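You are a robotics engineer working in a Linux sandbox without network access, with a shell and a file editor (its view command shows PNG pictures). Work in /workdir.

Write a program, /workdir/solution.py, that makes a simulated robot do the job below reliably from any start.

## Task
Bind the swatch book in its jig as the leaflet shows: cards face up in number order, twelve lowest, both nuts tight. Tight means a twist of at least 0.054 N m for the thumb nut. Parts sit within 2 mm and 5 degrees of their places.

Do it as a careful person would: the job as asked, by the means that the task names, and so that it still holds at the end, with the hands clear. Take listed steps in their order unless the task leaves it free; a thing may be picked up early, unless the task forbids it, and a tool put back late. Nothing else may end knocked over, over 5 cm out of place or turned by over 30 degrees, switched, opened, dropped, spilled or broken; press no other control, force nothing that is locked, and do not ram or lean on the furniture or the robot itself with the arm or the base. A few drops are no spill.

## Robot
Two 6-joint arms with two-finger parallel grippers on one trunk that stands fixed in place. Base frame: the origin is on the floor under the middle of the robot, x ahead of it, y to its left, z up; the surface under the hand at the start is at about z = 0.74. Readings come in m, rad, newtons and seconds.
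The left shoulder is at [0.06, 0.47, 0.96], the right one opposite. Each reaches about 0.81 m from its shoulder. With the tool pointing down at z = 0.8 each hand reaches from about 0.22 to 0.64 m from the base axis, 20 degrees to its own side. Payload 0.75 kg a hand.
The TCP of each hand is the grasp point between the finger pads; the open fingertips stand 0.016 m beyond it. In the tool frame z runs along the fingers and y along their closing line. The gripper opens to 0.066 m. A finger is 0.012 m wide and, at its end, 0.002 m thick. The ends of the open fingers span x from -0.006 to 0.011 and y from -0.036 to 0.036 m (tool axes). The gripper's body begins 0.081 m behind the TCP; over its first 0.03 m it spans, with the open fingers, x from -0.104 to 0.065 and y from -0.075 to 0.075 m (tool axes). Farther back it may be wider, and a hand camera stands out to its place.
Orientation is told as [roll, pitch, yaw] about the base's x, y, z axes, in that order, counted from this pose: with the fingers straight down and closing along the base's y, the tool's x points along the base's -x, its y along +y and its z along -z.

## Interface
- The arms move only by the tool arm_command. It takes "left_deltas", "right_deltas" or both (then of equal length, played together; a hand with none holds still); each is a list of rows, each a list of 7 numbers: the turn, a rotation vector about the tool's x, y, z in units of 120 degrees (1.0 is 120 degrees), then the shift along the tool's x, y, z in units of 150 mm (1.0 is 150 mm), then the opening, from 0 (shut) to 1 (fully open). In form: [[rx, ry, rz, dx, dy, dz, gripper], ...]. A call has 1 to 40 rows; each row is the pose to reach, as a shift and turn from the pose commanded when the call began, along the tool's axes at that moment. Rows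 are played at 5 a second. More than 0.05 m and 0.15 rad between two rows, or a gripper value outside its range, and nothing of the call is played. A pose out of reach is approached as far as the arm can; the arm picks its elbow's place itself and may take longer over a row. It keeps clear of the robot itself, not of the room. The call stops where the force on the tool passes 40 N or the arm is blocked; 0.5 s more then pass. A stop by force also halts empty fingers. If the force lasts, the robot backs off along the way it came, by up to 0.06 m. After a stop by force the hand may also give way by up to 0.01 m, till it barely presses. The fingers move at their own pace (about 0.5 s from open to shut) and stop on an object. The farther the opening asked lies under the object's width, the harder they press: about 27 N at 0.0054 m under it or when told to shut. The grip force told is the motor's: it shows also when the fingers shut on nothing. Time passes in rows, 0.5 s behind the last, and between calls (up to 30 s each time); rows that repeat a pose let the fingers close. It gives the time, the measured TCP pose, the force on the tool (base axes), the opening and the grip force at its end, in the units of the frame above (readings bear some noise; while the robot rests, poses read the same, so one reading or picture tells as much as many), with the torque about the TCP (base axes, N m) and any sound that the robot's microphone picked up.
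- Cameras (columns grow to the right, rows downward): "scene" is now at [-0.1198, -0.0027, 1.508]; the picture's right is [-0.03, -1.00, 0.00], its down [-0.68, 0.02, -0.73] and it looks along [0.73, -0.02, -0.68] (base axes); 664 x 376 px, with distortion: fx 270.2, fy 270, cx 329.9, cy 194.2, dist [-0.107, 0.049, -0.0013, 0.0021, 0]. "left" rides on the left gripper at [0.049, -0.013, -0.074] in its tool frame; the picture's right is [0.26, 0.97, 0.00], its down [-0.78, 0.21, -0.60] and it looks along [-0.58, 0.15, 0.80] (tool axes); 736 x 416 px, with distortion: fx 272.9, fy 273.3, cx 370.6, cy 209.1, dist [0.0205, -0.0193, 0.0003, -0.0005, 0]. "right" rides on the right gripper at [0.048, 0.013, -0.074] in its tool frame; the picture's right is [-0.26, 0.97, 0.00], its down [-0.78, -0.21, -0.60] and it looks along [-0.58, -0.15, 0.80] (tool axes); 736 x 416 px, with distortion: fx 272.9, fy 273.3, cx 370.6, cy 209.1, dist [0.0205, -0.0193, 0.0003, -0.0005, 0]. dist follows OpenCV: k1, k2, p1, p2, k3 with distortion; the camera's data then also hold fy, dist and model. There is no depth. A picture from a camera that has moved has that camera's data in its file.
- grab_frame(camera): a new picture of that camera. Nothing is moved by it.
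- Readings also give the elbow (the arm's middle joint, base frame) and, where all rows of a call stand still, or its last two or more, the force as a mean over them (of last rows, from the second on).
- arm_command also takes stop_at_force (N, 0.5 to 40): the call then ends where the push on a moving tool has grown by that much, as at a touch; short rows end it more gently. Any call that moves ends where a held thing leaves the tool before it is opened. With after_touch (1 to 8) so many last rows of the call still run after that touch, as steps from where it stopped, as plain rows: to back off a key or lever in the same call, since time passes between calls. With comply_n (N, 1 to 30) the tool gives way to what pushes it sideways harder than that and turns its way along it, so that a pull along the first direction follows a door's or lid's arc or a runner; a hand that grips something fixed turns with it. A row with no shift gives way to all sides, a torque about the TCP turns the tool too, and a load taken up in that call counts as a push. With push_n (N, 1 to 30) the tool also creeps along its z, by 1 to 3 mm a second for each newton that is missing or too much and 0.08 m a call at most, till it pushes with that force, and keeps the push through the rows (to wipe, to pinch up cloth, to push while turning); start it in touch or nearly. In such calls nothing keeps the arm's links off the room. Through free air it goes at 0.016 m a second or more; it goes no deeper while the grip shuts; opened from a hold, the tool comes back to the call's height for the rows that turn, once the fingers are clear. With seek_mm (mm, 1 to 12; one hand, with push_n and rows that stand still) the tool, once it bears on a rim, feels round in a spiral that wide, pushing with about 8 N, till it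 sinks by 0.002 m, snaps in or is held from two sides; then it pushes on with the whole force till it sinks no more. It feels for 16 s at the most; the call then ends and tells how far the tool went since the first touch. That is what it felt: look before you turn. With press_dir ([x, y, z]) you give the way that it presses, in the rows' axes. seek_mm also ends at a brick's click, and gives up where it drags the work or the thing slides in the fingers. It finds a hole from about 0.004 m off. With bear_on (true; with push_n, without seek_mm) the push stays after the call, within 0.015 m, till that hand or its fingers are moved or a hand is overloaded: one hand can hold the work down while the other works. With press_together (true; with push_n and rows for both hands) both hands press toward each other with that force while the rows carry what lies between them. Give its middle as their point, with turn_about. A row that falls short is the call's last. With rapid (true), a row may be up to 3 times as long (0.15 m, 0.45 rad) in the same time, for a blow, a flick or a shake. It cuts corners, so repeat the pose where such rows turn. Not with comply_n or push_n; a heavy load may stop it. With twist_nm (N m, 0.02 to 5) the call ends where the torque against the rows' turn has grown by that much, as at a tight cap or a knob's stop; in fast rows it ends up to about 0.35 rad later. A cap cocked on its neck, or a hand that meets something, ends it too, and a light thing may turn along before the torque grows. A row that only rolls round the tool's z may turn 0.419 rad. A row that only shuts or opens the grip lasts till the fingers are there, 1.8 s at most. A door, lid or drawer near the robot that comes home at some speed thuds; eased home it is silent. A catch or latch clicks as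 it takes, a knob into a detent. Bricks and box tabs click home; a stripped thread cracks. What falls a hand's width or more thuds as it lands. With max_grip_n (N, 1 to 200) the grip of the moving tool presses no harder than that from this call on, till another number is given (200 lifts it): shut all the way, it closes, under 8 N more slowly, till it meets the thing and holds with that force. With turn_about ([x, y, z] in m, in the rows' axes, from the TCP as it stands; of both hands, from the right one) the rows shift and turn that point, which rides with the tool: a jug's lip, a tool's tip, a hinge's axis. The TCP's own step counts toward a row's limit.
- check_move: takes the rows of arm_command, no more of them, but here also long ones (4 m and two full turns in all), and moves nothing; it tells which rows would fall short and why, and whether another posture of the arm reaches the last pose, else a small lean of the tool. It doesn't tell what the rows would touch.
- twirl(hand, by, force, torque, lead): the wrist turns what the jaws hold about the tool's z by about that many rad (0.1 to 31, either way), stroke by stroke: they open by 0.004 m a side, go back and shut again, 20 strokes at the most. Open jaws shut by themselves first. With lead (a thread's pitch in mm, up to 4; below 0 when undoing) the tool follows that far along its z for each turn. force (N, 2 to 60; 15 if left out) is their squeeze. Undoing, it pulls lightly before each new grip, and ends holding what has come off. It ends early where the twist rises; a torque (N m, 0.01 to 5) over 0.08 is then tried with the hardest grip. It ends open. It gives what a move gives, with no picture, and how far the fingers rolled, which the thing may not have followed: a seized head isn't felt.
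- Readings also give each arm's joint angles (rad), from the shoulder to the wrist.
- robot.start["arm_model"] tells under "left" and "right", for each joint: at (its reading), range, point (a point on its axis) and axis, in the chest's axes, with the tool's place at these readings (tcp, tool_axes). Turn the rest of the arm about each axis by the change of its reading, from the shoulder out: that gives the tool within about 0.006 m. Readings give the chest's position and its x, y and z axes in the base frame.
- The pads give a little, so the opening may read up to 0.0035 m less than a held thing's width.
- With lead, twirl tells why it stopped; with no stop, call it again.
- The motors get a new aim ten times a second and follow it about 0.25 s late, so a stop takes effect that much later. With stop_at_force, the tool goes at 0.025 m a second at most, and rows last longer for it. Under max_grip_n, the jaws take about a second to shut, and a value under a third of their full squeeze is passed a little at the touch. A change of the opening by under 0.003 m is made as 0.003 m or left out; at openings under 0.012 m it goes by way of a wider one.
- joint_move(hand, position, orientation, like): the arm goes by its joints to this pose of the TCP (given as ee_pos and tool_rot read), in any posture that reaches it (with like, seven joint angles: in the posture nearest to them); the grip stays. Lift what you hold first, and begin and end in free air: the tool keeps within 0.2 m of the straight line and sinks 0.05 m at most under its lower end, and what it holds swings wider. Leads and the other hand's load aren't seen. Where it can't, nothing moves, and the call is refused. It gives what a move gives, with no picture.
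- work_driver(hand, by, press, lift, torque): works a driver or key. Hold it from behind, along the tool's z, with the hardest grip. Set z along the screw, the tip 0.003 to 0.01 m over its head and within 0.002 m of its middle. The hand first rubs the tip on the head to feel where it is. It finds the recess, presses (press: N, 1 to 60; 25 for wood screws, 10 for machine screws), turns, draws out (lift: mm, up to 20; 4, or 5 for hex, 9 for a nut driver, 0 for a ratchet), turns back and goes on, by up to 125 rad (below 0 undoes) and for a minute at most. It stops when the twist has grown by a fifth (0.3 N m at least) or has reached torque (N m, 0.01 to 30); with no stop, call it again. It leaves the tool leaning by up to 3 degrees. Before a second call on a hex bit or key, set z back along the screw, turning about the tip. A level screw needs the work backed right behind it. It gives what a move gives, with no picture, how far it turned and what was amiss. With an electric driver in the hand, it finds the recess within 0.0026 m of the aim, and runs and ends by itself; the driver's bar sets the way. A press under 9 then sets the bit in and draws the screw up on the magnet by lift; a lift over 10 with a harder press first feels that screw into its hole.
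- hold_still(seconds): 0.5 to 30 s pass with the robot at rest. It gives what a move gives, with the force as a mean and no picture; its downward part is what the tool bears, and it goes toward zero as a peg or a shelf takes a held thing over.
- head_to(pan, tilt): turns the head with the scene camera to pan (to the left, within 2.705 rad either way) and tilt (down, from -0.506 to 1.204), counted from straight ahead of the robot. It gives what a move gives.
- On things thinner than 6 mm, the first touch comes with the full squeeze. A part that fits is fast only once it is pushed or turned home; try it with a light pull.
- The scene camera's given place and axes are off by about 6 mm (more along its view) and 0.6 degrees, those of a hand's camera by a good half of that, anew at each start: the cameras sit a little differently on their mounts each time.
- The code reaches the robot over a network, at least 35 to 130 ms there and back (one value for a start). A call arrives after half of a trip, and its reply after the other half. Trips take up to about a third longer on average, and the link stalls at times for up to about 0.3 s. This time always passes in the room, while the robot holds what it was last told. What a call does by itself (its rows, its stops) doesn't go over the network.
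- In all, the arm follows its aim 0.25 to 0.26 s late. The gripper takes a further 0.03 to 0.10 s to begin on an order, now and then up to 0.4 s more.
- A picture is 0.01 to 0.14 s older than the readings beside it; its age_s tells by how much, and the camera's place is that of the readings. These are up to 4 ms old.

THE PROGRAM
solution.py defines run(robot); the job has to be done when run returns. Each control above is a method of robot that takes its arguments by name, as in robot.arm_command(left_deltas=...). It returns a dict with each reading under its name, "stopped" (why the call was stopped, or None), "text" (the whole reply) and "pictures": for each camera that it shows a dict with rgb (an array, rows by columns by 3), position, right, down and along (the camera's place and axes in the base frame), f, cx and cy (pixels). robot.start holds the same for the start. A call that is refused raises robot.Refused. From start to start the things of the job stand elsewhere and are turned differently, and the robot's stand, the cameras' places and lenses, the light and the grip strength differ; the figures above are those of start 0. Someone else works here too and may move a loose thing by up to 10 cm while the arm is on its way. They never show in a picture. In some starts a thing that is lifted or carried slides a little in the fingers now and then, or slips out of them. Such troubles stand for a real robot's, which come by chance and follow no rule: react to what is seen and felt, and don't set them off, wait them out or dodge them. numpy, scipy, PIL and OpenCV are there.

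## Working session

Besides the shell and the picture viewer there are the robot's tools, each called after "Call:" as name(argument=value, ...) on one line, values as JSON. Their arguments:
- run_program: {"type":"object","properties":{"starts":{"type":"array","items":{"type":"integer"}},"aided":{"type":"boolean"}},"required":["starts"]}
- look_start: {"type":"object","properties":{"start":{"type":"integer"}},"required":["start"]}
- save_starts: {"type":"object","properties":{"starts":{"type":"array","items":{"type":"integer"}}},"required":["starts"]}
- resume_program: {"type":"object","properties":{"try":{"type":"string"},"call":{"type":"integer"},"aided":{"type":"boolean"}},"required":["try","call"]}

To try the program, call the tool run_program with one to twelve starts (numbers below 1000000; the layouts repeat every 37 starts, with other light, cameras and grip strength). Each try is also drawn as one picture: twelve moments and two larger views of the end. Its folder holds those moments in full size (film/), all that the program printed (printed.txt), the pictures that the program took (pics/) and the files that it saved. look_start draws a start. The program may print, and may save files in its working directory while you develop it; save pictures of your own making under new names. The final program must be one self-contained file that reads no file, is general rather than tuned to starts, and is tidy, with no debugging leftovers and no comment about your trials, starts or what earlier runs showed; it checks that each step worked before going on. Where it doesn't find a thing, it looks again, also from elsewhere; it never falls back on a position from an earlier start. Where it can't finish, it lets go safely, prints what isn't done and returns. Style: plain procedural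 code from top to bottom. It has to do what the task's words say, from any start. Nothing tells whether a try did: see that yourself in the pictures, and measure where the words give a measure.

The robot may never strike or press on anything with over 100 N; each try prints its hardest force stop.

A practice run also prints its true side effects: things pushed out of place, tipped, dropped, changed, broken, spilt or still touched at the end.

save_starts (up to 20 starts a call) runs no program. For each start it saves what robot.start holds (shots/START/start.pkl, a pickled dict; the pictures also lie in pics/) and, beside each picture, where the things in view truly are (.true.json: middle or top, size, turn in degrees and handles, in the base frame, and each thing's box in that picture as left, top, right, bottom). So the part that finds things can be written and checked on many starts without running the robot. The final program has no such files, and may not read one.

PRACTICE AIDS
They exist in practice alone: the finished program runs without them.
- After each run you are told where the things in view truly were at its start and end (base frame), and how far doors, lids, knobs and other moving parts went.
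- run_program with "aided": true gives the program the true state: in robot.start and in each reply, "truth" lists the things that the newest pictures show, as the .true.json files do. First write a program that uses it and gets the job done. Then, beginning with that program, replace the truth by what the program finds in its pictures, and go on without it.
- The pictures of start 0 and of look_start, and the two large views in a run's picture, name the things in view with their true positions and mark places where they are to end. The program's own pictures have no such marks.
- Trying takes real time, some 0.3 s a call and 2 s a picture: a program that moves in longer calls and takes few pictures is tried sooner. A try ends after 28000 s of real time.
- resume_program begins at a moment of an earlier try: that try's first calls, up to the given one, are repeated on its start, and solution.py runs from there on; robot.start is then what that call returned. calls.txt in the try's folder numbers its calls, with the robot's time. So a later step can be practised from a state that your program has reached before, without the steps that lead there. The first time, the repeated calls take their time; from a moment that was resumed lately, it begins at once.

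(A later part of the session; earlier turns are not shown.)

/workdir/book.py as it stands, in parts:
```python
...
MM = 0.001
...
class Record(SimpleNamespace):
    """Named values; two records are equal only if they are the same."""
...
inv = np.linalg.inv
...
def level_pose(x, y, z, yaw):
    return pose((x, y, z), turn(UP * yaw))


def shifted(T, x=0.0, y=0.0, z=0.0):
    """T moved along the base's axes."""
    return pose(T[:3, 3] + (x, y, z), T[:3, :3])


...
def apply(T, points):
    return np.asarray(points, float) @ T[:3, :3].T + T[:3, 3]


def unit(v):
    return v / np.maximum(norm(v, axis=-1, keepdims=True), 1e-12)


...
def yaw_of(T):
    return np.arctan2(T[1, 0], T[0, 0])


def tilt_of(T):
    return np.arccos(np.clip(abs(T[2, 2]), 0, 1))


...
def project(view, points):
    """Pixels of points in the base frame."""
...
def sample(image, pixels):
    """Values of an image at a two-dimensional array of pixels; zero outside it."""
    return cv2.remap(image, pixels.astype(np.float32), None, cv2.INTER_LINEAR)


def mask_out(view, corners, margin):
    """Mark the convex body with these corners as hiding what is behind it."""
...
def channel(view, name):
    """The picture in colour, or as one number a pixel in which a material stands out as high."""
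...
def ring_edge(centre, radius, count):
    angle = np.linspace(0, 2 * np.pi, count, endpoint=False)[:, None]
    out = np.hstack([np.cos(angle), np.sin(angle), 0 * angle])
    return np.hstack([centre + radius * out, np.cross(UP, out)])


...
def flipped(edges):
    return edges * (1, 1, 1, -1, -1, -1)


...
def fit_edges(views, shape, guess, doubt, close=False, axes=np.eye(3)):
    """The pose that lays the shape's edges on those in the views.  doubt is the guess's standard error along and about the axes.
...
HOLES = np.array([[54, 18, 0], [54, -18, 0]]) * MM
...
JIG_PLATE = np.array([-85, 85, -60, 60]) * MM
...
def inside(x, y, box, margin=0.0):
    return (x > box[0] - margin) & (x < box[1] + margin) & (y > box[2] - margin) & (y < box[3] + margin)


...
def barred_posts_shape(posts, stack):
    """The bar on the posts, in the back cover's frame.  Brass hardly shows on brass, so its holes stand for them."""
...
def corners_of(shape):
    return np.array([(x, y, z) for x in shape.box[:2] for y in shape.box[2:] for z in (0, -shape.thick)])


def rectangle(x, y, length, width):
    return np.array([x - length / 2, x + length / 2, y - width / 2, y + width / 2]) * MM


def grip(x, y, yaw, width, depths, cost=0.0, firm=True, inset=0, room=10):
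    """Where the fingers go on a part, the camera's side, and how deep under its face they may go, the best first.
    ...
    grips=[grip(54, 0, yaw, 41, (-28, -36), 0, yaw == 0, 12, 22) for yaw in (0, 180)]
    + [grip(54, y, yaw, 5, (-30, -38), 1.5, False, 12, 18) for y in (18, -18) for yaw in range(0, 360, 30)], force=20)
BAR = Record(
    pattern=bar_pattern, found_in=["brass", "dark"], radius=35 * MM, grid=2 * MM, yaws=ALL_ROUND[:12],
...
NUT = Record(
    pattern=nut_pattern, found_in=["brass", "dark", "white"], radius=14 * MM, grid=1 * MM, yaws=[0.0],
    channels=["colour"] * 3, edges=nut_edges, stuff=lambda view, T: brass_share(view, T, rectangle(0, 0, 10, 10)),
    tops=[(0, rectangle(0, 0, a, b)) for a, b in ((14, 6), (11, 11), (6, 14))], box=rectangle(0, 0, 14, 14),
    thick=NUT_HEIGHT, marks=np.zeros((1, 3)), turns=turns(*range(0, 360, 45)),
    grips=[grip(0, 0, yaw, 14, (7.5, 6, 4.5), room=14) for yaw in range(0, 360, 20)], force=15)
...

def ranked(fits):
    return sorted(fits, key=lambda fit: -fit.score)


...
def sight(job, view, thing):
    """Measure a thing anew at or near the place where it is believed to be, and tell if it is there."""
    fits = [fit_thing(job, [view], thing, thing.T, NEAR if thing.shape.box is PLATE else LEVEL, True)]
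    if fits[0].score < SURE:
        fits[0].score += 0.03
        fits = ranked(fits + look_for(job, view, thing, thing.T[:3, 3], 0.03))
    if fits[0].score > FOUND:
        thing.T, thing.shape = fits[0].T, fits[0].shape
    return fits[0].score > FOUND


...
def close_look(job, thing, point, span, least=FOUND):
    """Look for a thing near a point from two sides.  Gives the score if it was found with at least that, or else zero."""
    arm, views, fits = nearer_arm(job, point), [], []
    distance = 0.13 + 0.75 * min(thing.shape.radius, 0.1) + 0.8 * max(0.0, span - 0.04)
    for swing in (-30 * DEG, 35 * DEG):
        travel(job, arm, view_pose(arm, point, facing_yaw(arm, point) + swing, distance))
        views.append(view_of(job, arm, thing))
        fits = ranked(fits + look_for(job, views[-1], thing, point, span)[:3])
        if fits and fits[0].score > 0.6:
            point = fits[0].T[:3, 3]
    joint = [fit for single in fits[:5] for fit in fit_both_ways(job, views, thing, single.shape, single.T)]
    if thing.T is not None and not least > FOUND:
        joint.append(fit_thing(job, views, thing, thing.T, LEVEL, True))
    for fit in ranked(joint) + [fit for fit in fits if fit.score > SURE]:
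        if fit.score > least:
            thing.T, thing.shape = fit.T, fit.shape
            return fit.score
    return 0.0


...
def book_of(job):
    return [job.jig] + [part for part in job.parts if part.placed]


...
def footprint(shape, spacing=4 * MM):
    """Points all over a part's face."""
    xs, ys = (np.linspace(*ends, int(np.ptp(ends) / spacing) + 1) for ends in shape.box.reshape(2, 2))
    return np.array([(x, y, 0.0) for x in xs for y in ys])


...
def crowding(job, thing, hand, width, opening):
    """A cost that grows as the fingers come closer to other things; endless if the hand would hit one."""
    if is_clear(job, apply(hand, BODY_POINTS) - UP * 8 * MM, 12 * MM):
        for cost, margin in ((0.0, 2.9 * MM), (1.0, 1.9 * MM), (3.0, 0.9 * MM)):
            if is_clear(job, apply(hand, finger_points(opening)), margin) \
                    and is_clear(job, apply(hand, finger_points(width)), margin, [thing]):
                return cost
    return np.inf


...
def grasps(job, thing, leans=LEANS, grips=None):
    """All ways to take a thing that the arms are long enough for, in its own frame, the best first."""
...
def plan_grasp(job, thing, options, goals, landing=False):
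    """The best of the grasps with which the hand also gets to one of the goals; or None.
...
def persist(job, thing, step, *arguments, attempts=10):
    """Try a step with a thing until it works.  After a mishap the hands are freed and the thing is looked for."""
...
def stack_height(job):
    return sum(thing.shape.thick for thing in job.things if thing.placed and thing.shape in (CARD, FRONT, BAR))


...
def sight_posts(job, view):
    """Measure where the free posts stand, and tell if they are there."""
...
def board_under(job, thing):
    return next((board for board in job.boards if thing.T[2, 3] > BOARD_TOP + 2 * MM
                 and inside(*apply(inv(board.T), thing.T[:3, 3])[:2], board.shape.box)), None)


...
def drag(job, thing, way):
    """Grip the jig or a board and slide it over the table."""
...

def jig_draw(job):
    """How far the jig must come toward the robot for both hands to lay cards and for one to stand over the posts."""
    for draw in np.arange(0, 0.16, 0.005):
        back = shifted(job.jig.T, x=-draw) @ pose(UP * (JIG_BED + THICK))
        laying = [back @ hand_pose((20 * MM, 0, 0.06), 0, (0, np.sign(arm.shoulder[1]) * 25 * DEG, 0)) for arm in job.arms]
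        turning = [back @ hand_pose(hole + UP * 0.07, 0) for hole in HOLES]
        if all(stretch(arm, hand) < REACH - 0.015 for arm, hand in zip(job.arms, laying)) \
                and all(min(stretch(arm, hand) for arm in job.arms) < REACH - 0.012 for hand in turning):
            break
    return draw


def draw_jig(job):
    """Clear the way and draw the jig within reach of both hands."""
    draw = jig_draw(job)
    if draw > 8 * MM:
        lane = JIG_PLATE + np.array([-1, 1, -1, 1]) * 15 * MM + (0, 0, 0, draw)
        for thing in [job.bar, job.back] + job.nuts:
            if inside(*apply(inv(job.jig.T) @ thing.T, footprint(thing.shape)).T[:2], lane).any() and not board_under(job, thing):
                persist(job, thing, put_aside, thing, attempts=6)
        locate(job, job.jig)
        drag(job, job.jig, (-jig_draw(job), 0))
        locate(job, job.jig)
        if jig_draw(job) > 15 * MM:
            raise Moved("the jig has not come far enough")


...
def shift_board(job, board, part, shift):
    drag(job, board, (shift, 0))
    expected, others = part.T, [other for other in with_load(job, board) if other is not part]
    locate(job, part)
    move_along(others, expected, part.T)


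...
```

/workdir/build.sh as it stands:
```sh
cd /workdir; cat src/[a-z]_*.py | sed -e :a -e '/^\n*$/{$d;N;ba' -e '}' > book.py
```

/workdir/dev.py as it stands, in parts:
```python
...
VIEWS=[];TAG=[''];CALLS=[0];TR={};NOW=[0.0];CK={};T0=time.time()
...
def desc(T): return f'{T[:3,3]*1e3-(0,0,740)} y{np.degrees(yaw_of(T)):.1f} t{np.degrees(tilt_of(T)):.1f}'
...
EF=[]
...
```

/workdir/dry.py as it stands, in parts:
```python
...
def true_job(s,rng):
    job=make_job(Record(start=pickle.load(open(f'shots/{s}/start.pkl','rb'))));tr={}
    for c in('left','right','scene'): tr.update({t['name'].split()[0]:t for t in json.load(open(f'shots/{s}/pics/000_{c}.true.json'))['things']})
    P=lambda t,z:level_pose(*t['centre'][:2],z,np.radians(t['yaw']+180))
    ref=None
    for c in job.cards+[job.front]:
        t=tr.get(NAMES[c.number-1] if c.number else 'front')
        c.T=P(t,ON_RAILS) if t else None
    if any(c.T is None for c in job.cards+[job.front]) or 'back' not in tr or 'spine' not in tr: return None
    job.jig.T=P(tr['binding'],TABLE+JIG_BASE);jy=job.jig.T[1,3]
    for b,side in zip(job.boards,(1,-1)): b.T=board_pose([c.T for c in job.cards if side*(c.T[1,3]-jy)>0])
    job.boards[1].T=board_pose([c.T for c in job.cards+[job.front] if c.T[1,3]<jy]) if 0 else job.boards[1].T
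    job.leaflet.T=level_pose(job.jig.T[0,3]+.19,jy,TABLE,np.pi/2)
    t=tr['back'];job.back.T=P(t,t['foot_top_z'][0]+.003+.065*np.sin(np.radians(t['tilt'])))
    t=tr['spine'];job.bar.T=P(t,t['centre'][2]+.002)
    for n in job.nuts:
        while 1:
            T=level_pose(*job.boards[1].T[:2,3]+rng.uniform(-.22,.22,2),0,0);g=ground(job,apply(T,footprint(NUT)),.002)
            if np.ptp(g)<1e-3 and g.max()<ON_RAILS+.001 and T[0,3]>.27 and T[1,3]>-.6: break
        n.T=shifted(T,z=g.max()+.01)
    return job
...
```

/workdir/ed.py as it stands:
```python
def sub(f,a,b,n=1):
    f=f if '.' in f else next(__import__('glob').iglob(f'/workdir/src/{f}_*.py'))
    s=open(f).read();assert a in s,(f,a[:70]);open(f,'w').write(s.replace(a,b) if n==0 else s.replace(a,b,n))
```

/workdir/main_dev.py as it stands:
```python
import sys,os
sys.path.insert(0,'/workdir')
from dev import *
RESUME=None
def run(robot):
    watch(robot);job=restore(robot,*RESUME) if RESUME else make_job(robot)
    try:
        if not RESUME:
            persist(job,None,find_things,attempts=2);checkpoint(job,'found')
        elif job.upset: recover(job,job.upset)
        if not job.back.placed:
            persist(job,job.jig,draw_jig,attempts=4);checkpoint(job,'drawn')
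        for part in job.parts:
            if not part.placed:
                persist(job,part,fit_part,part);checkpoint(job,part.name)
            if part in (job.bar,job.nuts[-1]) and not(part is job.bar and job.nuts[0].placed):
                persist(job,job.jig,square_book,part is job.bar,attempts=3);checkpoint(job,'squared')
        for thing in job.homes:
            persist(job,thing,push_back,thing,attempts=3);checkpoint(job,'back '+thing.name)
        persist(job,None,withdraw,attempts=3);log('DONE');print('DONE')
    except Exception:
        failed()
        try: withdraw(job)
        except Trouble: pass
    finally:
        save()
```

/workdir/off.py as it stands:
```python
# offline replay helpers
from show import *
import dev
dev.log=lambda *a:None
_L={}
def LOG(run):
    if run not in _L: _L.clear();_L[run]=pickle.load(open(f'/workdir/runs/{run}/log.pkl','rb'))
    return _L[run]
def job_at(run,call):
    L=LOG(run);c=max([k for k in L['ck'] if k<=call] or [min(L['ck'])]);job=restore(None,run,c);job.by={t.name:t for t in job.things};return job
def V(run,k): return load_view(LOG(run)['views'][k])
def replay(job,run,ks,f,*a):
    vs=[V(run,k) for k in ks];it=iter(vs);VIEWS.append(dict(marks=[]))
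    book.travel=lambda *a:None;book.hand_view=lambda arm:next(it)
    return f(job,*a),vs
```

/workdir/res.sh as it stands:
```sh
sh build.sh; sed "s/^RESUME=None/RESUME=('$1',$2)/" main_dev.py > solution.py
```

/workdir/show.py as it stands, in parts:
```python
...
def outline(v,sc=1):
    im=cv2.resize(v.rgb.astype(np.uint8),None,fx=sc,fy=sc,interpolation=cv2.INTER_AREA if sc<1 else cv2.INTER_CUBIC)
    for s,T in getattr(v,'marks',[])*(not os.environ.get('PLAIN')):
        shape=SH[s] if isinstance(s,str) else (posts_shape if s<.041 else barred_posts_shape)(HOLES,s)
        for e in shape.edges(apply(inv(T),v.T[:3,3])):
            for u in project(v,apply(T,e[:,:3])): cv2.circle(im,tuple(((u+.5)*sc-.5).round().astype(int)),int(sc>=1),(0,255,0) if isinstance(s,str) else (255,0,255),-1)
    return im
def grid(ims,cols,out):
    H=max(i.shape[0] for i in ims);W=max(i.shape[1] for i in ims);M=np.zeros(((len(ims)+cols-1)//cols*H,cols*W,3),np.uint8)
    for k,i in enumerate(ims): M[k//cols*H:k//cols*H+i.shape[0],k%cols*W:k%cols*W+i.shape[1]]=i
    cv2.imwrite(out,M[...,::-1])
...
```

View /workdir/pics/m.png

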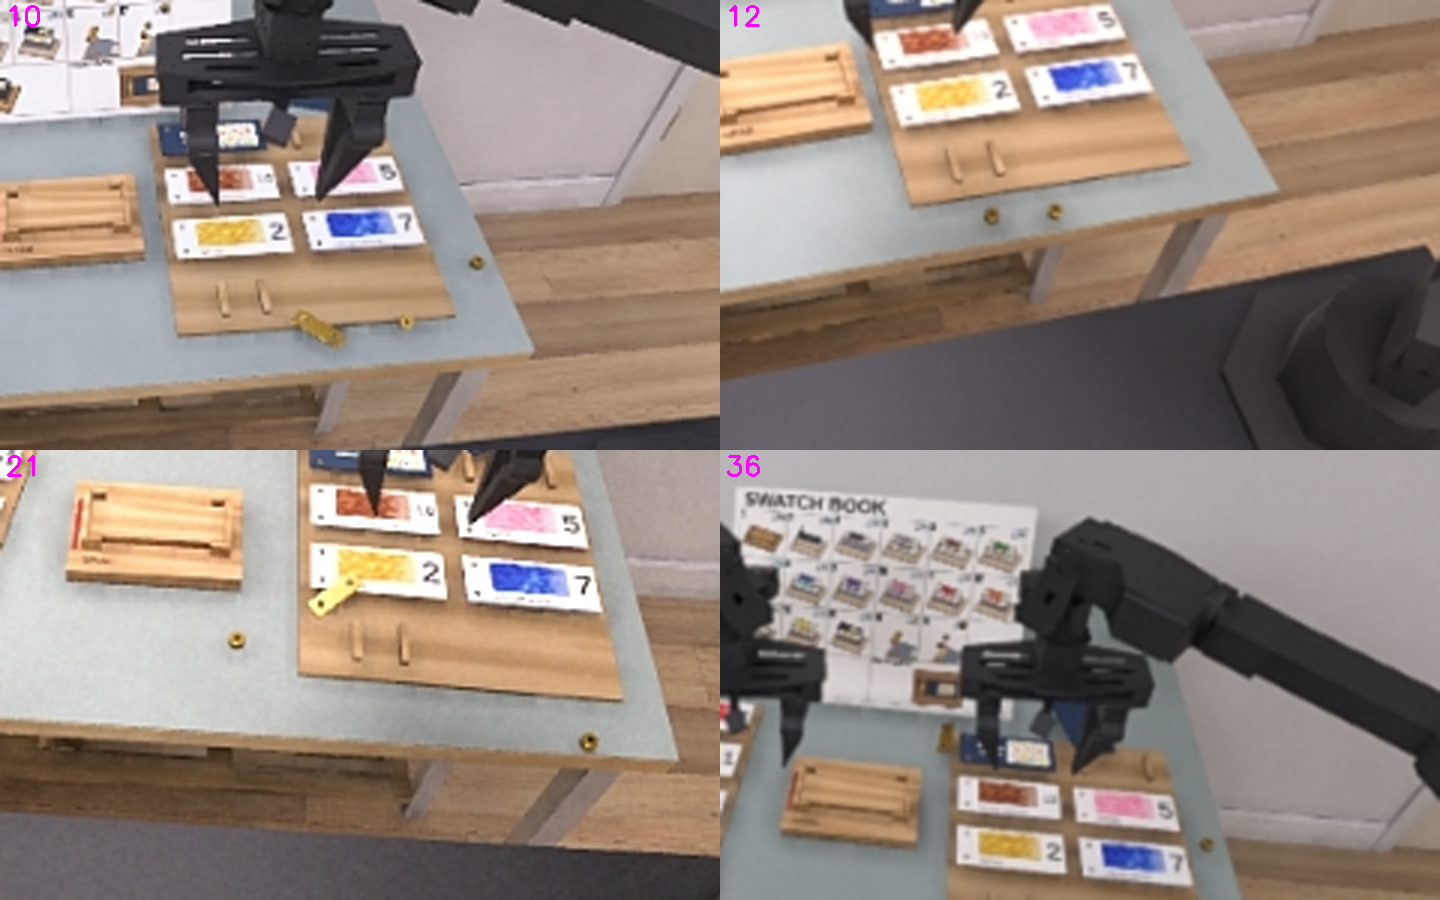

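```bash
cd /workdir; cat > /tmp/e2.py <<'E'
from ed import sub
sub('j','''        lane = JIG_PLATE + np.array([-1, 1, -1, 1]) * 15 * MM + (0, 0, 0, draw)
        for thing in [job.bar, job.back] + job.nuts:
            if inside(*apply(inv(job.jig.T) @ thing.T, footprint(thing.shape)).T[:2], lane).any() and not board_under(job, thing):
                persist(job, thing, put_aside, thing, attempts=6)
''','''        clear_lane(job, job.jig, -draw)
''')
sub('j','''def jig_draw(job):''','''def clear_lane(job, carrier, shift):
    """Put aside the parts that lie on the table where the jig or a board is to slide."""
    for part in [job.bar, job.back] + job.nuts:
        places = [inv(shifted(carrier.T, x=x)) @ part.T for x in (shift / 3, shift)]
        if not part.placed and not board_under(job, part) \\
                and any(inside(*apply(T, footprint(part.shape)).T[:2], carrier.shape.box, 12 * MM).any() for T in places):
            persist(job, part, put_aside, part, attempts=6)


def jig_draw(job):''')
sub('j','''    drag(job, board, (shift, 0))
''','''    clear_lane(job, board, shift)
    drag(job, board, (shift, 0))
''')
sub('d','''for y in (18, -18) for yaw in range(0, 360, 30)], force=20)''','''for y in (18, -18) for yaw in range(0, 360, 30)]
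    + [grip(x, 0, yaw, 56, (6, 4.5, 3), 5 - x / 20, False) for x in (20, 5, -10, -25) for yaw in (0, 180)], force=20)''')
E
python /tmp/e2.py; sh build.sh; python - <<'E'
from ed import sub
sub('/workdir/dry.py',"P=lambda t,z:level_pose(*t['centre'][:2],z,np.radians(t['yaw']+180))","P=lambda t,z:level_pose(*t['centre'][:2],z,np.radians(t['yaw']+180))")
E
(python dry.py 10 12 14 17 19 > /tmp/d1.txt &  python dry.py 21 25 32 35 16 > /tmp/d2.txt; wait); cat /tmp/d1.txt /tmp/d2.txt | cut -c1-170
cat > t15.py <<'E'
from off import *
job=job_at('025_start27',743);B=job.back.T;ims=[]
for run,k in [('026_start27',k) for k in(6,7,5)]+[('027_start27',k) for k in(6,7,8)]:
    v=V(run,k);job.back.T=B;EF.clear();VIEWS.append(dict(marks=[]))
    if v.marks: mask_out(v,apply(v.marks[0][1],corners_of(NUT)),3)
    r=book.sight_posts(job,v);print(k,r,desc(job.back.T),apply(job.back.T,HOLES)[:,:2].ravel()*1e3,' '.join(f'{f.support:.2f}/{f.seen:.1f}' for f in EF))
    v.marks=[(.043,job.back.T)];u=np.clip(project(v,apply(job.back.T,(.054,0,.043))).astype(int),70,(666,346))
    ims.append(outline(v,3)[(u[1]-70)*3:(u[1]+70)*3,max(u[0]-85,0)*3:(u[0]+85)*3])
grid(ims,3,'pics/m.png')
E
python t15.py
```

```text
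10 17s >jigL(4)-95 ~bacR(4) bacR(3) 4L(3) ~spiR ~firR >rigR-78 froR ~firR spiR(7) ~firL firL ~secR ~secL secL >>jigL99 >rigR78
12 12s ~firR >jigR-125 ~bacR(10) bacR ~spiL >lefL-48 4L(3) >rigR-58 froR spiL(3) firR secR >>jigR129 >lefL48 >rigR58
14 5s >jigR-125 bacR(7) >lefL-38 ~secR 4L(4) froR(4) spiR ~firR firR secR >>jigR129 >lefL38
17 8s bacR >lefL18 ~firR >lefL18 ~secR froR ~spiR(5) spiL ~firR firL ~secR secL >lefL-36
19 5s bacR ~spiR >lefL28 froR spiR firR secR >lefL-28
21 20s >jigL(4)-95 ~bacR(11) bacR(3) >lefL-38 ~spiR(3) ~firR >rigR-68 froR spiR(7) ~firR ~firL firL ~secR ~secL secL >>jigL99 >lefL38 >rigR68
25 12s >jigL(4)-95 bacR(7) >lefL-58 ~spiR >rigR-78 froR spiR(7) ~firR(6) firL ~secR(7) secL >>jigL99 >lefL58 >rigR78
32 9s >jigR-155 bacR(7) 11L(4) ~spiR ~secR >lefL-78 >rigR-68 froR ~secR spiR firR ~secL secL >>jigR159 >lefL78 >rigR68
35 8s >jigR-155 ~bacR(5) bacR >lefL-48 froR(6) spiR FAIL there is no way to take the first nut
16 17s >jigL(4)-95 ~bacR(4) bacR(3) ~firR 4L(3) ~spiR(4) ~secR >rigR-58 froR ~secR spiR(7) ~firR ~firL firL ~secL secL >>jigL99 >rigR58
6 True [410.08  55.18  29.45] y91.7 t0.0 [390.47 108.61 426.45 109.69] 0.97/1.0 1.00/1.0 0.97/1.0 0.69/1.0 0.99/1.0
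7 True [410.02  54.57  29.1 ] y90.9 t0.0 [391.21 108.29 427.21 108.84] 0.99/1.0 0.99/1.0 0.99/1.0 0.99/1.0 0.99/1.0
5 True [409.97  55.21  29.57] y91.0 t0.0 [391.03 108.89 427.02 109.52] 0.82/0.6 0.37/0.8 0.80/0.6 0.27/0.6 0.89/0.6
6 True [410.32  54.87  29.09] y91.7 t0.0 [390.68 108.29 426.66 109.39] 1.00/0.9 1.00/0.9 1.00/0.9 1.00/0.9 1.00/0.9
7 True [409.84  55.19  29.05] y91.6 t0.0 [390.3  108.65 426.29 109.68] 1.00/0.8 1.00/0.8 1.00/0.8 1.00/0.8 1.00/0.8
8 True [409.82  55.39  29.03] y91.7 t0.0 [390.25 108.84 426.24 109.9 ] 0.98/0.8 0.98/0.8 0.98/0.8 0.98/0.8 0.96/0.8
```

View /workdir/pics/m.png

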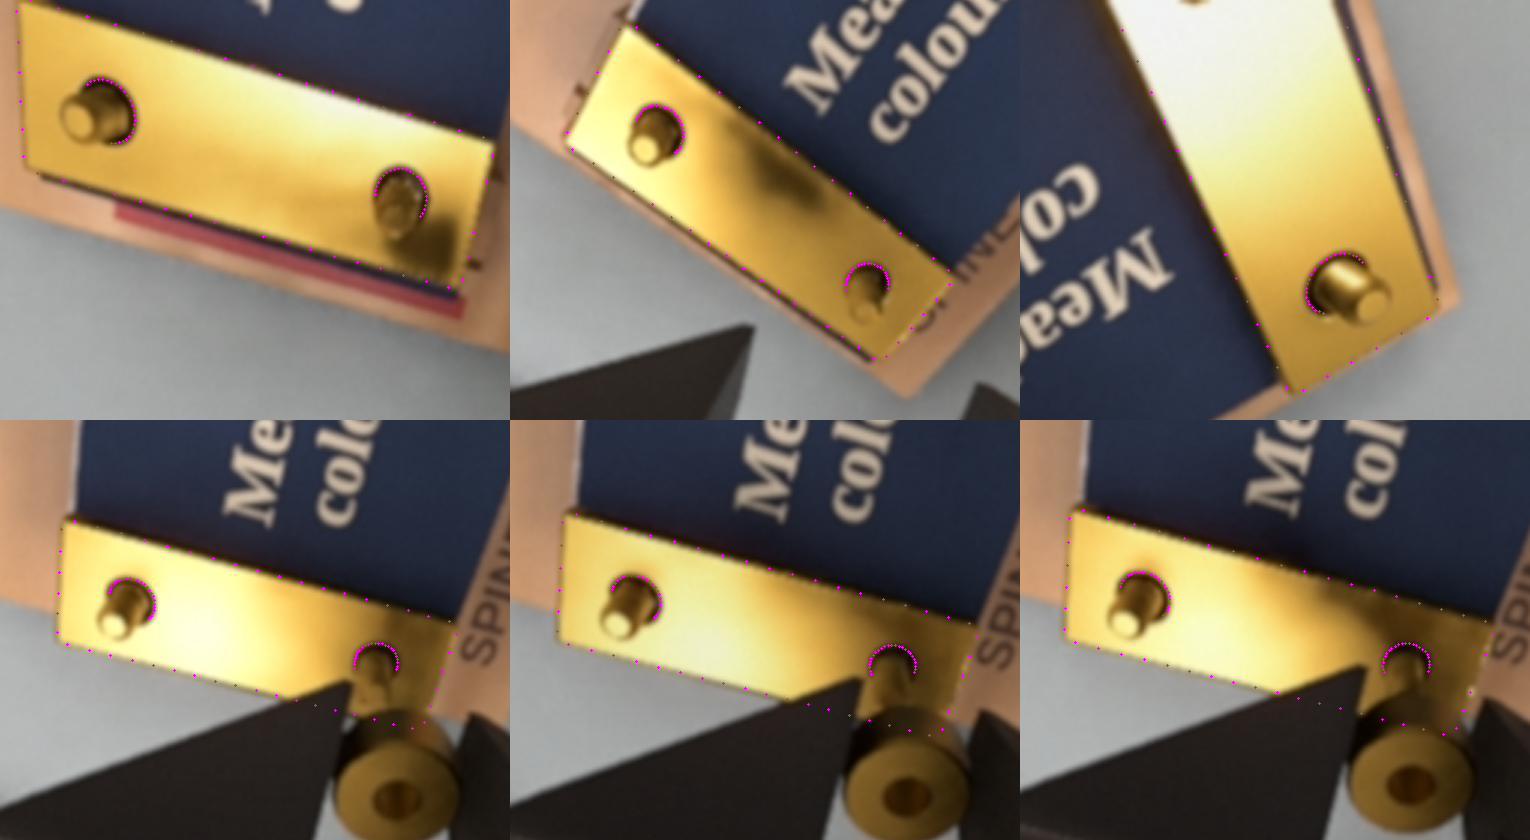

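```bash
cd /workdir; cat > t15.py <<'E'
from off import *
job=job_at('025_start27',743);B=job.back.T;ims=[]
for run,k in [('027_start27',k) for k in(8,9,10)]:
    v=V(run,k);job.back.T=B;EF.clear();VIEWS.append(dict(marks=[]));N=v.marks[0][1]
    mask_out(v,apply(N,corners_of(NUT)),3)
    f=fit_edges([v],barred_posts_shape(HOLES,.043),B,np.r_[[4*MM]*2,1*MM,[.2*DEG]*2,1.5*DEG],True);print(k,desc(f.T),f.support,f.seen,'hole',apply(f.T,HOLES[0]+UP*.043)*1e3,'nut',desc(N),'in hand',apply(inv(v.tool),N[:3,3])*1e3)
    v.marks=[(.043,f.T),('NUT',N)];u=project(v,N[:3,3]).astype(int)
    ims.append(outline(v,6)[(u[1]-55)*6:(u[1]+30)*6,(u[0]-42)*6:(u[0]+42)*6])
grid(ims,3,'pics/m.png')
E
python t15.py
```

```text
8 [409.82  55.39  29.03] y91.7 t0.0 0.9805128205128205 0.7731958762886598 hole [390.25 108.87 812.  ] nut [390.16 111.07  98.92] y-127.5 t0.3 in hand [-0.5   0.04  8.05]
9 [409.79  55.22  29.6 ] y91.3 t0.0 0.9520697167755992 0.5567010309278351 hole [390.54 108.79 812.6 ] nut [390.98 109.96  88.54] y-127.5 t0.2 in hand [-0.45  0.06  7.53]
10 [409.76  55.87  29.49] y91.3 t0.0 0.8810160427807486 0.5670103092783505 hole [390.54 109.45 812.48] nut [391.11 110.55  88.63] y-127.4 t0.2 in hand [-0.62  0.07  7.33]
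```

View /workdir/pics/m.png

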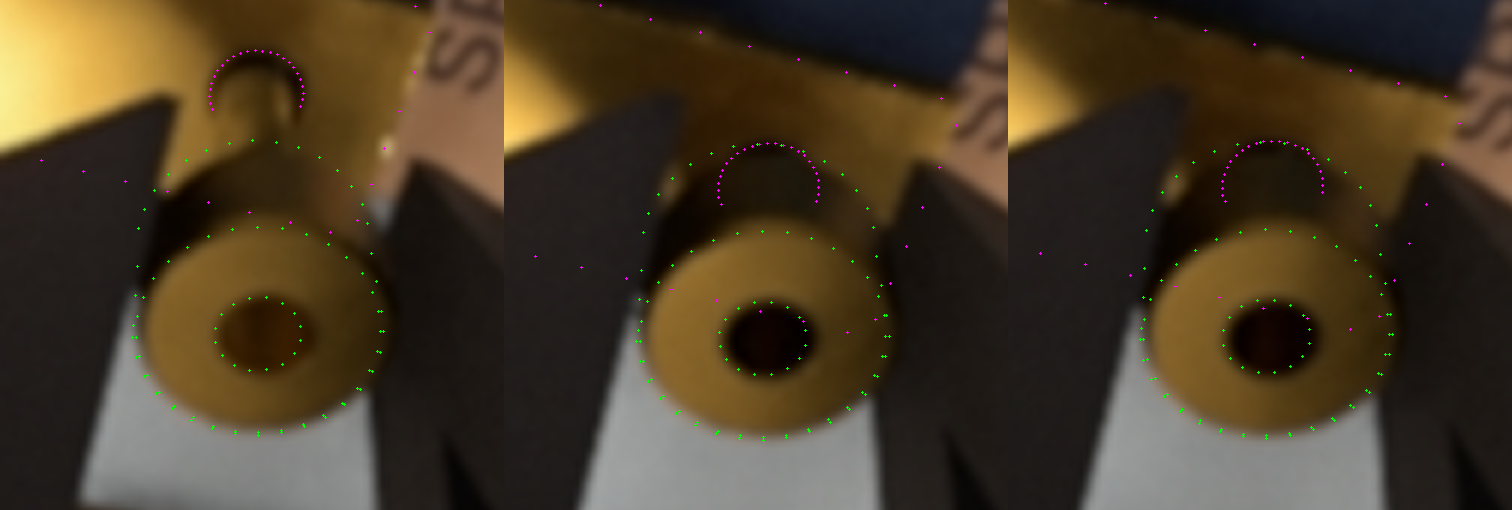

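```bash
cd /workdir; cat > t15.py <<'E'
from off import *
job=job_at('025_start27',743);B=job.back.T;ims=[]
def stub(post,stack):
    def edges(eye):
        base=ring_edge(post+UP*stack,POST_RADIUS,32);base=base[unit(base[:,:2]-post[:2])@unit((eye-post)[:2])>-.2]
        return [flipped(base),ring_edge(post+UP*(stack+.008),1.6*MM,20)]
    return Record(channels=['dark','colour'],edges=edges)
for run,k in [('026_start27',k) for k in(6,7,5)]+[('027_start27',k) for k in(6,7,8)]:
    v=V(run,k);job.back.T=B;EF.clear();VIEWS.append(dict(marks=[]))
    if v.marks: mask_out(v,apply(v.marks[0][1],corners_of(NUT)),3)
    book.sight_posts(job,v);T=job.back.T;out=[]
    for h in HOLES:
        sh=stub(h,.043)
        # brute force on edge strength
        best=[]
        for dx,dy in itertools.product(np.arange(-.8,.81,.2),repeat=2):
            if np.hypot(dx,dy)>.85: continue
            S=shifted(T,dx*MM,dy*MM);sc=[]
            for name,e in zip(sh.channels,sh.edges(apply(inv(S),v.T[:3,3]))):
                at=project(v,apply(S,e[:,:3]));al=unit(project(v,apply(S,e[:,:3]+1e-4*e[:,3:]))-at);n=np.stack([al[:,1],-al[:,0]],1)
                p=sample(channel(v,name),np.stack([at-.7*n,at+.7*n],1));d=p[:,1]-p[:,0];sc.append((norm(d,axis=1) if name=='colour' else d).mean())
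            best.append((sum(sc),dx,dy,*sc))
        b=np.array(best);out.append(b[b[:,0].argmax()][1:3]);out.append(b[b[:,3].argmax()][1:3]);out.append(b[b[:,4].argmax()][1:3])
        S=shifted(T,*out[-3]*MM);u=project(v,apply(S,h+UP*.046)).round().astype(int);r=20;sc=6
        if not(r<=u[0]<736-r and r<=u[1]<416-r): ims.append(np.zeros((2*r*sc,2*r*sc,3),np.uint8));continue
        im=cv2.resize(v.rgb.astype(np.uint8)[u[1]-r:u[1]+r,u[0]-r:u[0]+r],None,fx=sc,fy=sc,interpolation=cv2.INTER_CUBIC)
        for e in sh.edges(apply(inv(S),v.T[:3,3])):
            for p in project(v,apply(S,e[:,:3])): cv2.circle(im,tuple(((p-u+r+.5)*sc-.5).round().astype(int)),1,(0,255,255),-1)
        ims.append(im)
    print(k,*out)
grid(ims,6,'pics/m.png')
E
python t15.py
```

```text
6 [-0.   0.4] [-0.   0.2] [0.6 0.6] [0.2 0.2] [0.2 0.2] [0.4 0.4]
7 [-0.2  0.8] [-0.2  0.8] [ 0.2 -0.8] [0.2 0.4] [0.2 0.6] [0.2 0.4]
5 [ 0.6 -0.6] [ 0.6 -0.6] [-0.8 -0.2] [0.6 0.4] [0.2 0.2] [0.6 0.4]
6 [-0.   0.8] [-0.2  0.8] [0.2 0.8] [0.4 0.4] [0.4 0.4] [0.6 0.4]
7 [-0.   0.8] [-0.2  0.8] [0.6 0.6] [0.4 0.6] [0.4 0.6] [0.4 0.4]
8 [-0.2  0.8] [-0.2  0.8] [-0.2  0.8] [0.4 0.4] [0.2 0.4] [0.4 0.4]
```

View /workdir/pics/m.png

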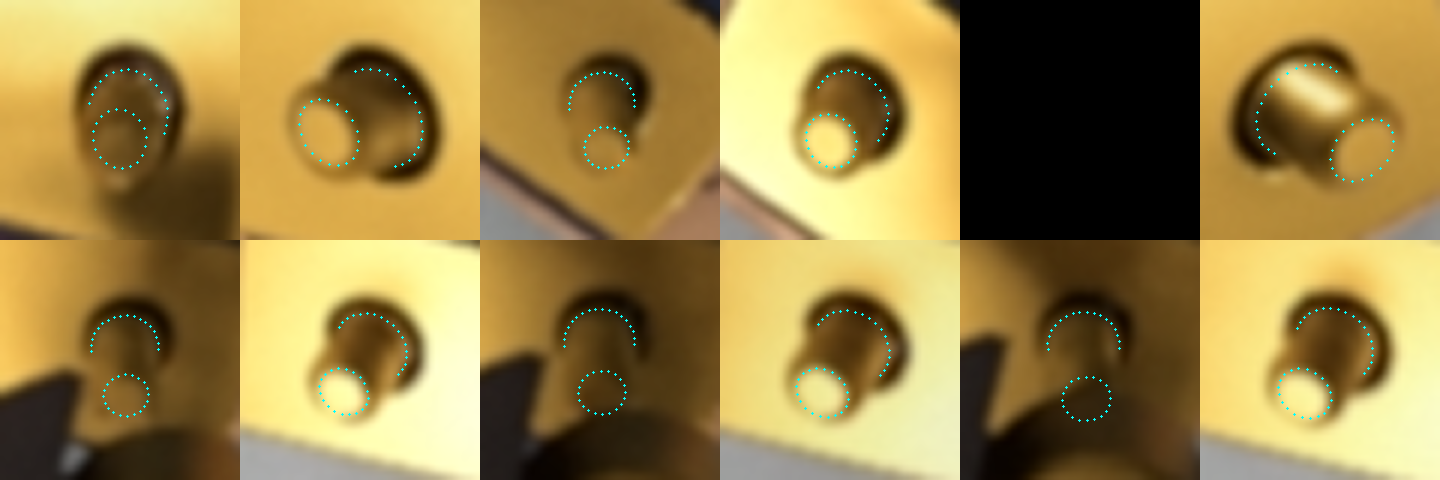

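```bash
cd /workdir; cat > /tmp/e3.py <<'E'
from ed import sub
sub('h','3 * MM, 0.15 * MM + 0.02','3 * MM, 0.4 * MM + 0.02')
sub('i','''def sight_posts(job, view):''','''def play_in_hole(view, hole):
    """How far a post stands from the middle of its hole in the bar, going by the dark gap at its foot."""
    out = ring_edge(np.zeros(3), 1.0, 32)[:, :3]
    out = out[out @ unit((view.T[:3, 3] - hole) * (1, 1, 0)) > -0.2]
    offsets = footprint(Record(box=rectangle(0, 0, 1.6, 1.6)), 0.2 * MM)
    offsets = offsets[norm(offsets, axis=1) < 0.85 * MM]
    post, gap = (sample(channel(view, "dark"), project(view, hole + offsets[:, None] + out * (POST_RADIUS + step)))
                 for step in (-0.3 * MM, 0.3 * MM))
    return offsets[(gap - post).mean(1).argmax()]


def sight_posts(job, view):''')
sub('i','''    job.back.T = level_pose(*fit.T[:3, 3], yaw_of(fit.T))
''','''    job.back.T = level_pose(*fit.T[:3, 3], yaw_of(fit.T))
    if job.bar.placed:
        job.back.T[:3, 3] += play_in_hole(view, apply(fit.T, posts[0] + UP * stack_height(job)))
''')
E
python /tmp/e3.py; sh res.sh 025_start27 743; python - <<'E'
from off import *
job=job_at('025_start27',743)
vs=[]
for run,k in [('026_start27',k) for k in(9,12,15,16,22,23)]:
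    v=V(run,k);VIEWS.append(dict(marks=[]));a=sight(job,v,job.front);b=sight(job,v,job.jig);print(k,a,b,desc(job.front.T),desc(job.jig.T),(job.jig.T-job.front.T)[:2,3]*1e3)
g=plan_grasp(job, job.front, grasps(job, job.front, grips=BOOK_GRIPS), [job.front.T]);print(g.arm.side,g.total,g.opening,tilt_of(g.hand)/DEG)
E
```

```text
9 False False [409.38  53.74  67.46] y89.6 t0.5 [409.98  54.81  18.08] y90.8 t0.0 [0.61 1.07]
12 False True [409.38  53.74  67.46] y89.6 t0.5 [409.09  55.36  18.39] y90.4 t0.1 [-0.29  1.62]
15 False True [409.38  53.74  67.46] y89.6 t0.5 [409.62  55.57  18.3 ] y90.4 t0.1 [0.24 1.83]
16 False False [409.38  53.74  67.46] y89.6 t0.5 [409.62  55.57  18.3 ] y90.4 t0.1 [0.24 1.83]
22 False True [409.38  53.74  67.46] y89.6 t0.5 [409.82  55.81  18.24] y90.5 t0.2 [0.44 2.07]
23 False False [409.38  53.74  67.46] y89.6 t0.5 [409.82  55.81  18.24] y90.5 t0.2 [0.44 2.07]
Traceback (most recent call last):
  File "<stdin>", line 6, in <module>
AttributeError: 'NoneType' object has no attribute 'arm'
```

Call:
resume_program(try="025_start27", call=743, aided=true)

```text
start 27: the program ran to its end; ended at 1150 s after 21 calls; force stops 0; side effects: none; picture: runs/029_start27/film.png
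truly, at the start (base frame, m): binding jig middle [0.435, 0.06, 0.757], turned -90.0 degrees; back cover middle [0.56, -0.378, 0.77], turned 173.0 degrees; lemon yellow swatch card middle [0.474, 0.285, 0.755], turned -87.0 degrees; ochre swatch card middle [0.395, -0.127, 0.755], turned -92.0 degrees; orange swatch card middle [0.302, 0.426, 0.755], turned -87.0 degrees; scarlet swatch card middle [0.556, 0.29, 0.755], turned -87.0 degrees; rose swatch card middle [0.47, -0.28, 0.755], turned -92.0 degrees; violet swatch card middle [0.384, 0.43, 0.755], turned -87.0 degrees; ultramarine swatch card middle [0.388, -0.276, 0.755], turned -92.0 degrees; turquoise swatch card middle [0.466, 0.435, 0.755], turned -87.0 degrees; sap green swatch card middle [0.311, 0.276, 0.755], turned -87.0 degrees; burnt sienna swatch card middle [0.477, -0.13, 0.755], turned -92.0 degrees; slate grey swatch card middle [0.548, 0.439, 0.755], turned -87.0 degrees; lamp black swatch card middle [0.393, 0.28, 0.755], turned -87.0 degrees; front cover middle [0.559, -0.134, 0.755], turned -92.0 degrees; spine bar middle [0.281, 0.1, 0.742], turned -161.0 degrees
truly, at the end (base frame, m): binding jig middle [0.41, 0.056, 0.757], turned -90.0 degrees; back cover middle [0.41, 0.055, 0.795], turned -89.0 degrees; lemon yellow swatch card middle [0.41, 0.055, 0.804], turned -89.0 degrees; ochre swatch card middle [0.41, 0.055, 0.801], turned -89.0 degrees; orange swatch card middle [0.412, 0.055, 0.798], turned -87.0 degrees; scarlet swatch card middle [0.412, 0.055, 0.795], turned -87.0 degrees; rose swatch card middle [0.409, 0.055, 0.793], turned -90.0 degrees; violet swatch card middle [0.409, 0.055, 0.79], turned -90.0 degrees; ultramarine swatch card middle [0.408, 0.055, 0.787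], turned -90.0 degrees; sap green swatch card middle [0.409, 0.055, 0.781], turned -90.0 degrees; burnt sienna swatch card middle [0.409, 0.055, 0.778], turned -90.0 degrees; slate grey swatch card middle [0.409, 0.055, 0.775], turned -90.0 degrees; front cover middle [0.409, 0.056, 0.807], turned -90.0 degrees; spine bar middle [0.408, 0.11, 0.811], turned -88.0 degrees; thumb nut middle [0.452, -0.385, 0.745], turned -16.0 degrees; thumb nut middle [0.281, -0.151, 0.751], turned -96.0 degrees
there is no way to take the book; trying again
there is no way to take the book; trying again
book.Trouble: there is no way to take the book
```

```bash
cd /workdir; grep -v '^ ' runs/029_start27/log.txt | sed 's/  */ /g' | cut -c1-200 | head -120
```

```text
[745 1091s v0] sight front cover True s1.00/1.00/0.53 [408.25 54.8 66.48] y90.7 t0.8 d [-1.12 1.06 -0.98] true [409. 56. 67.] y90.0 t0 
[745 1091s v0] sight jig True s0.90/0.90/0.74 [409.91 55.47 18.16] y90.6 t0.0 d [-0.07 0.66 0.07] true [410. 56. 17.] y90.0 t0 
[747 1099s v1] sight front cover True s1.00/1.00/0.72 [409.82 56.24 66.21] y90.5 t1.0 d [ 1.57 1.44 -0.27] true [409. 56. 67.] y90.0 t0 
[747 1099s v1] sight jig True s1.00/1.00/0.64 [409.7 55.54 18.25] y90.6 t0.3 d [-0.21 0.07 0.09] true [410. 56. 17.] y90.0 t0 
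[747 1099s v1] POCKET [-0.02 -0.77] -0.0
[747 1099s v1] TROUBLE there is no way to take the book; trying again
[747 1099s v1] CHECKPOINT upset real 12s
[751 1109s v3] close front cover 1.00 s1.00/1.00/0.60 [409.35 55.98 66.78] y90.5 t1.1 true [409. 56. 67.] y90.0 t0
[753 1115s v4] sight front cover True s1.00/1.00/0.59 [408.15 54.81 65.63] y90.5 t0.5 d [-1.2 -1.17 -0.58] true [409. 56. 67.] y90.0 t0 
[753 1115s v4] sight jig True s0.91/0.91/0.71 [409.79 55.69 18.3 ] y90.5 t0.2 d [0.56 0.41 0.06] true [410. 56. 17.] y90.0 t0 
[755 1122s v5] sight front cover True s0.99/0.99/0.74 [409.63 56.2 65.72] y90.5 t1.2 d [1.48 1.39 0.09] true [409. 56. 67.] y90.0 t0 
[755 1122s v5] sight jig True s1.00/1.00/0.66 [409.27 55.48 18.38] y90.6 t0.4 d [-0.52 -0.22 0.08] true [410. 56. 17.] y90.0 t0 
[755 1122s v5] POCKET [ 0.07 -0.64] 0.0
[755 1122s v5] TROUBLE there is no way to take the book; trying again
[755 1122s v5] CHECKPOINT upset real 30s
[759 1133s v7] close front cover 0.93 s0.98/0.98/0.57 [410.01 55.72 66.46] y90.3 t1.2 true [409. 56. 67.] y90.0 t0
[761 1139s v8] sight front cover True s1.00/1.00/0.58 [408.1 54.74 65.28] y90.6 t0.5 d [-1.91 -0.98 -0.44] true [409. 56. 67.] y90.0 t0 
[761 1139s v8] sight jig True s0.90/0.90/0.71 [409.77 55.82 18.42] y90.6 t0.3 d [0.13 0.82 0.04] true [410. 56. 17.] y90.0 t0 
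[763 1146s v9] sight front cover True s0.98/0.98/0.74 [409.78 56.54 65.41] y90.5 t1.2 d [1.68 1.8 0.13] true [409. 56. 67.] y90.0 t0 
[763 1146s v9] sight jig True s1.00/1.00/0.65 [409.45 55.78 18.48] y90.6 t0.5 d [-0.32 -0.03 0.05] true [410. 56. 17.] y90.0 t0 
[763 1146s v9] POCKET [ 0.15 -0.67] 0.0
[763 1146s v9] Traceback (most recent call last):
book.Trouble: there is no way to take the book
```

```bash
cd /workdir; cat > /tmp/e4.py <<'E'
from ed import sub
sub('g','margin, [thing]):\n                return cost','margin, book_of(job)[1:] if thing.placed else [thing]):\n                return cost')
sub('f','''def ranked(fits):''','''def accept(thing, fit):
    """Take a fit as a thing's pose; what is in the book stays level and at its height."""
    thing.T, thing.shape = level_pose(*fit.T[:2, 3], thing.T[2, 3], yaw_of(fit.T)) if thing.placed else fit.T, fit.shape


def ranked(fits):''')
sub('f','thing.T, thing.shape = fits[0].T, fits[0].shape','accept(thing, fits[0])')
sub('f','''            thing.T, thing.shape = fit.T, fit.shape
''','''            accept(thing, fit)
''')
sub('f','NEAR if thing.shape.box is PLATE else LEVEL','NEAR if thing.shape.box is PLATE and not thing.placed else LEVEL')
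E
python /tmp/e4.py; sh res.sh 025_start27 743; python - <<'E'
from off import *
job=job_at('025_start27',743)
g=plan_grasp(job, job.front, grasps(job, job.front, grips=BOOK_GRIPS), [job.front.T]);print(g.arm.side,g.total,g.opening,tilt_of(g.hand)/DEG)
print([np.round((c.T-job.back.T)[:2,3]*1e3,1).tolist() for c in job.cards+[job.front]])
E
```

```text
left 1.1093213275930283 0.066 0.0
[[-0.8, 0.5], [-0.4, 0.8], [1.1, 1.0], [0.1, -0.1], [-1.3, -0.3], [1.4, 0.7], [-1.8, -0.0], [-3.0, 0.7], [-0.4, 0.2], [-0.6, 0.7], [2.2, -0.5], [-0.1, -0.1], [-0.6, -1.7]]
```

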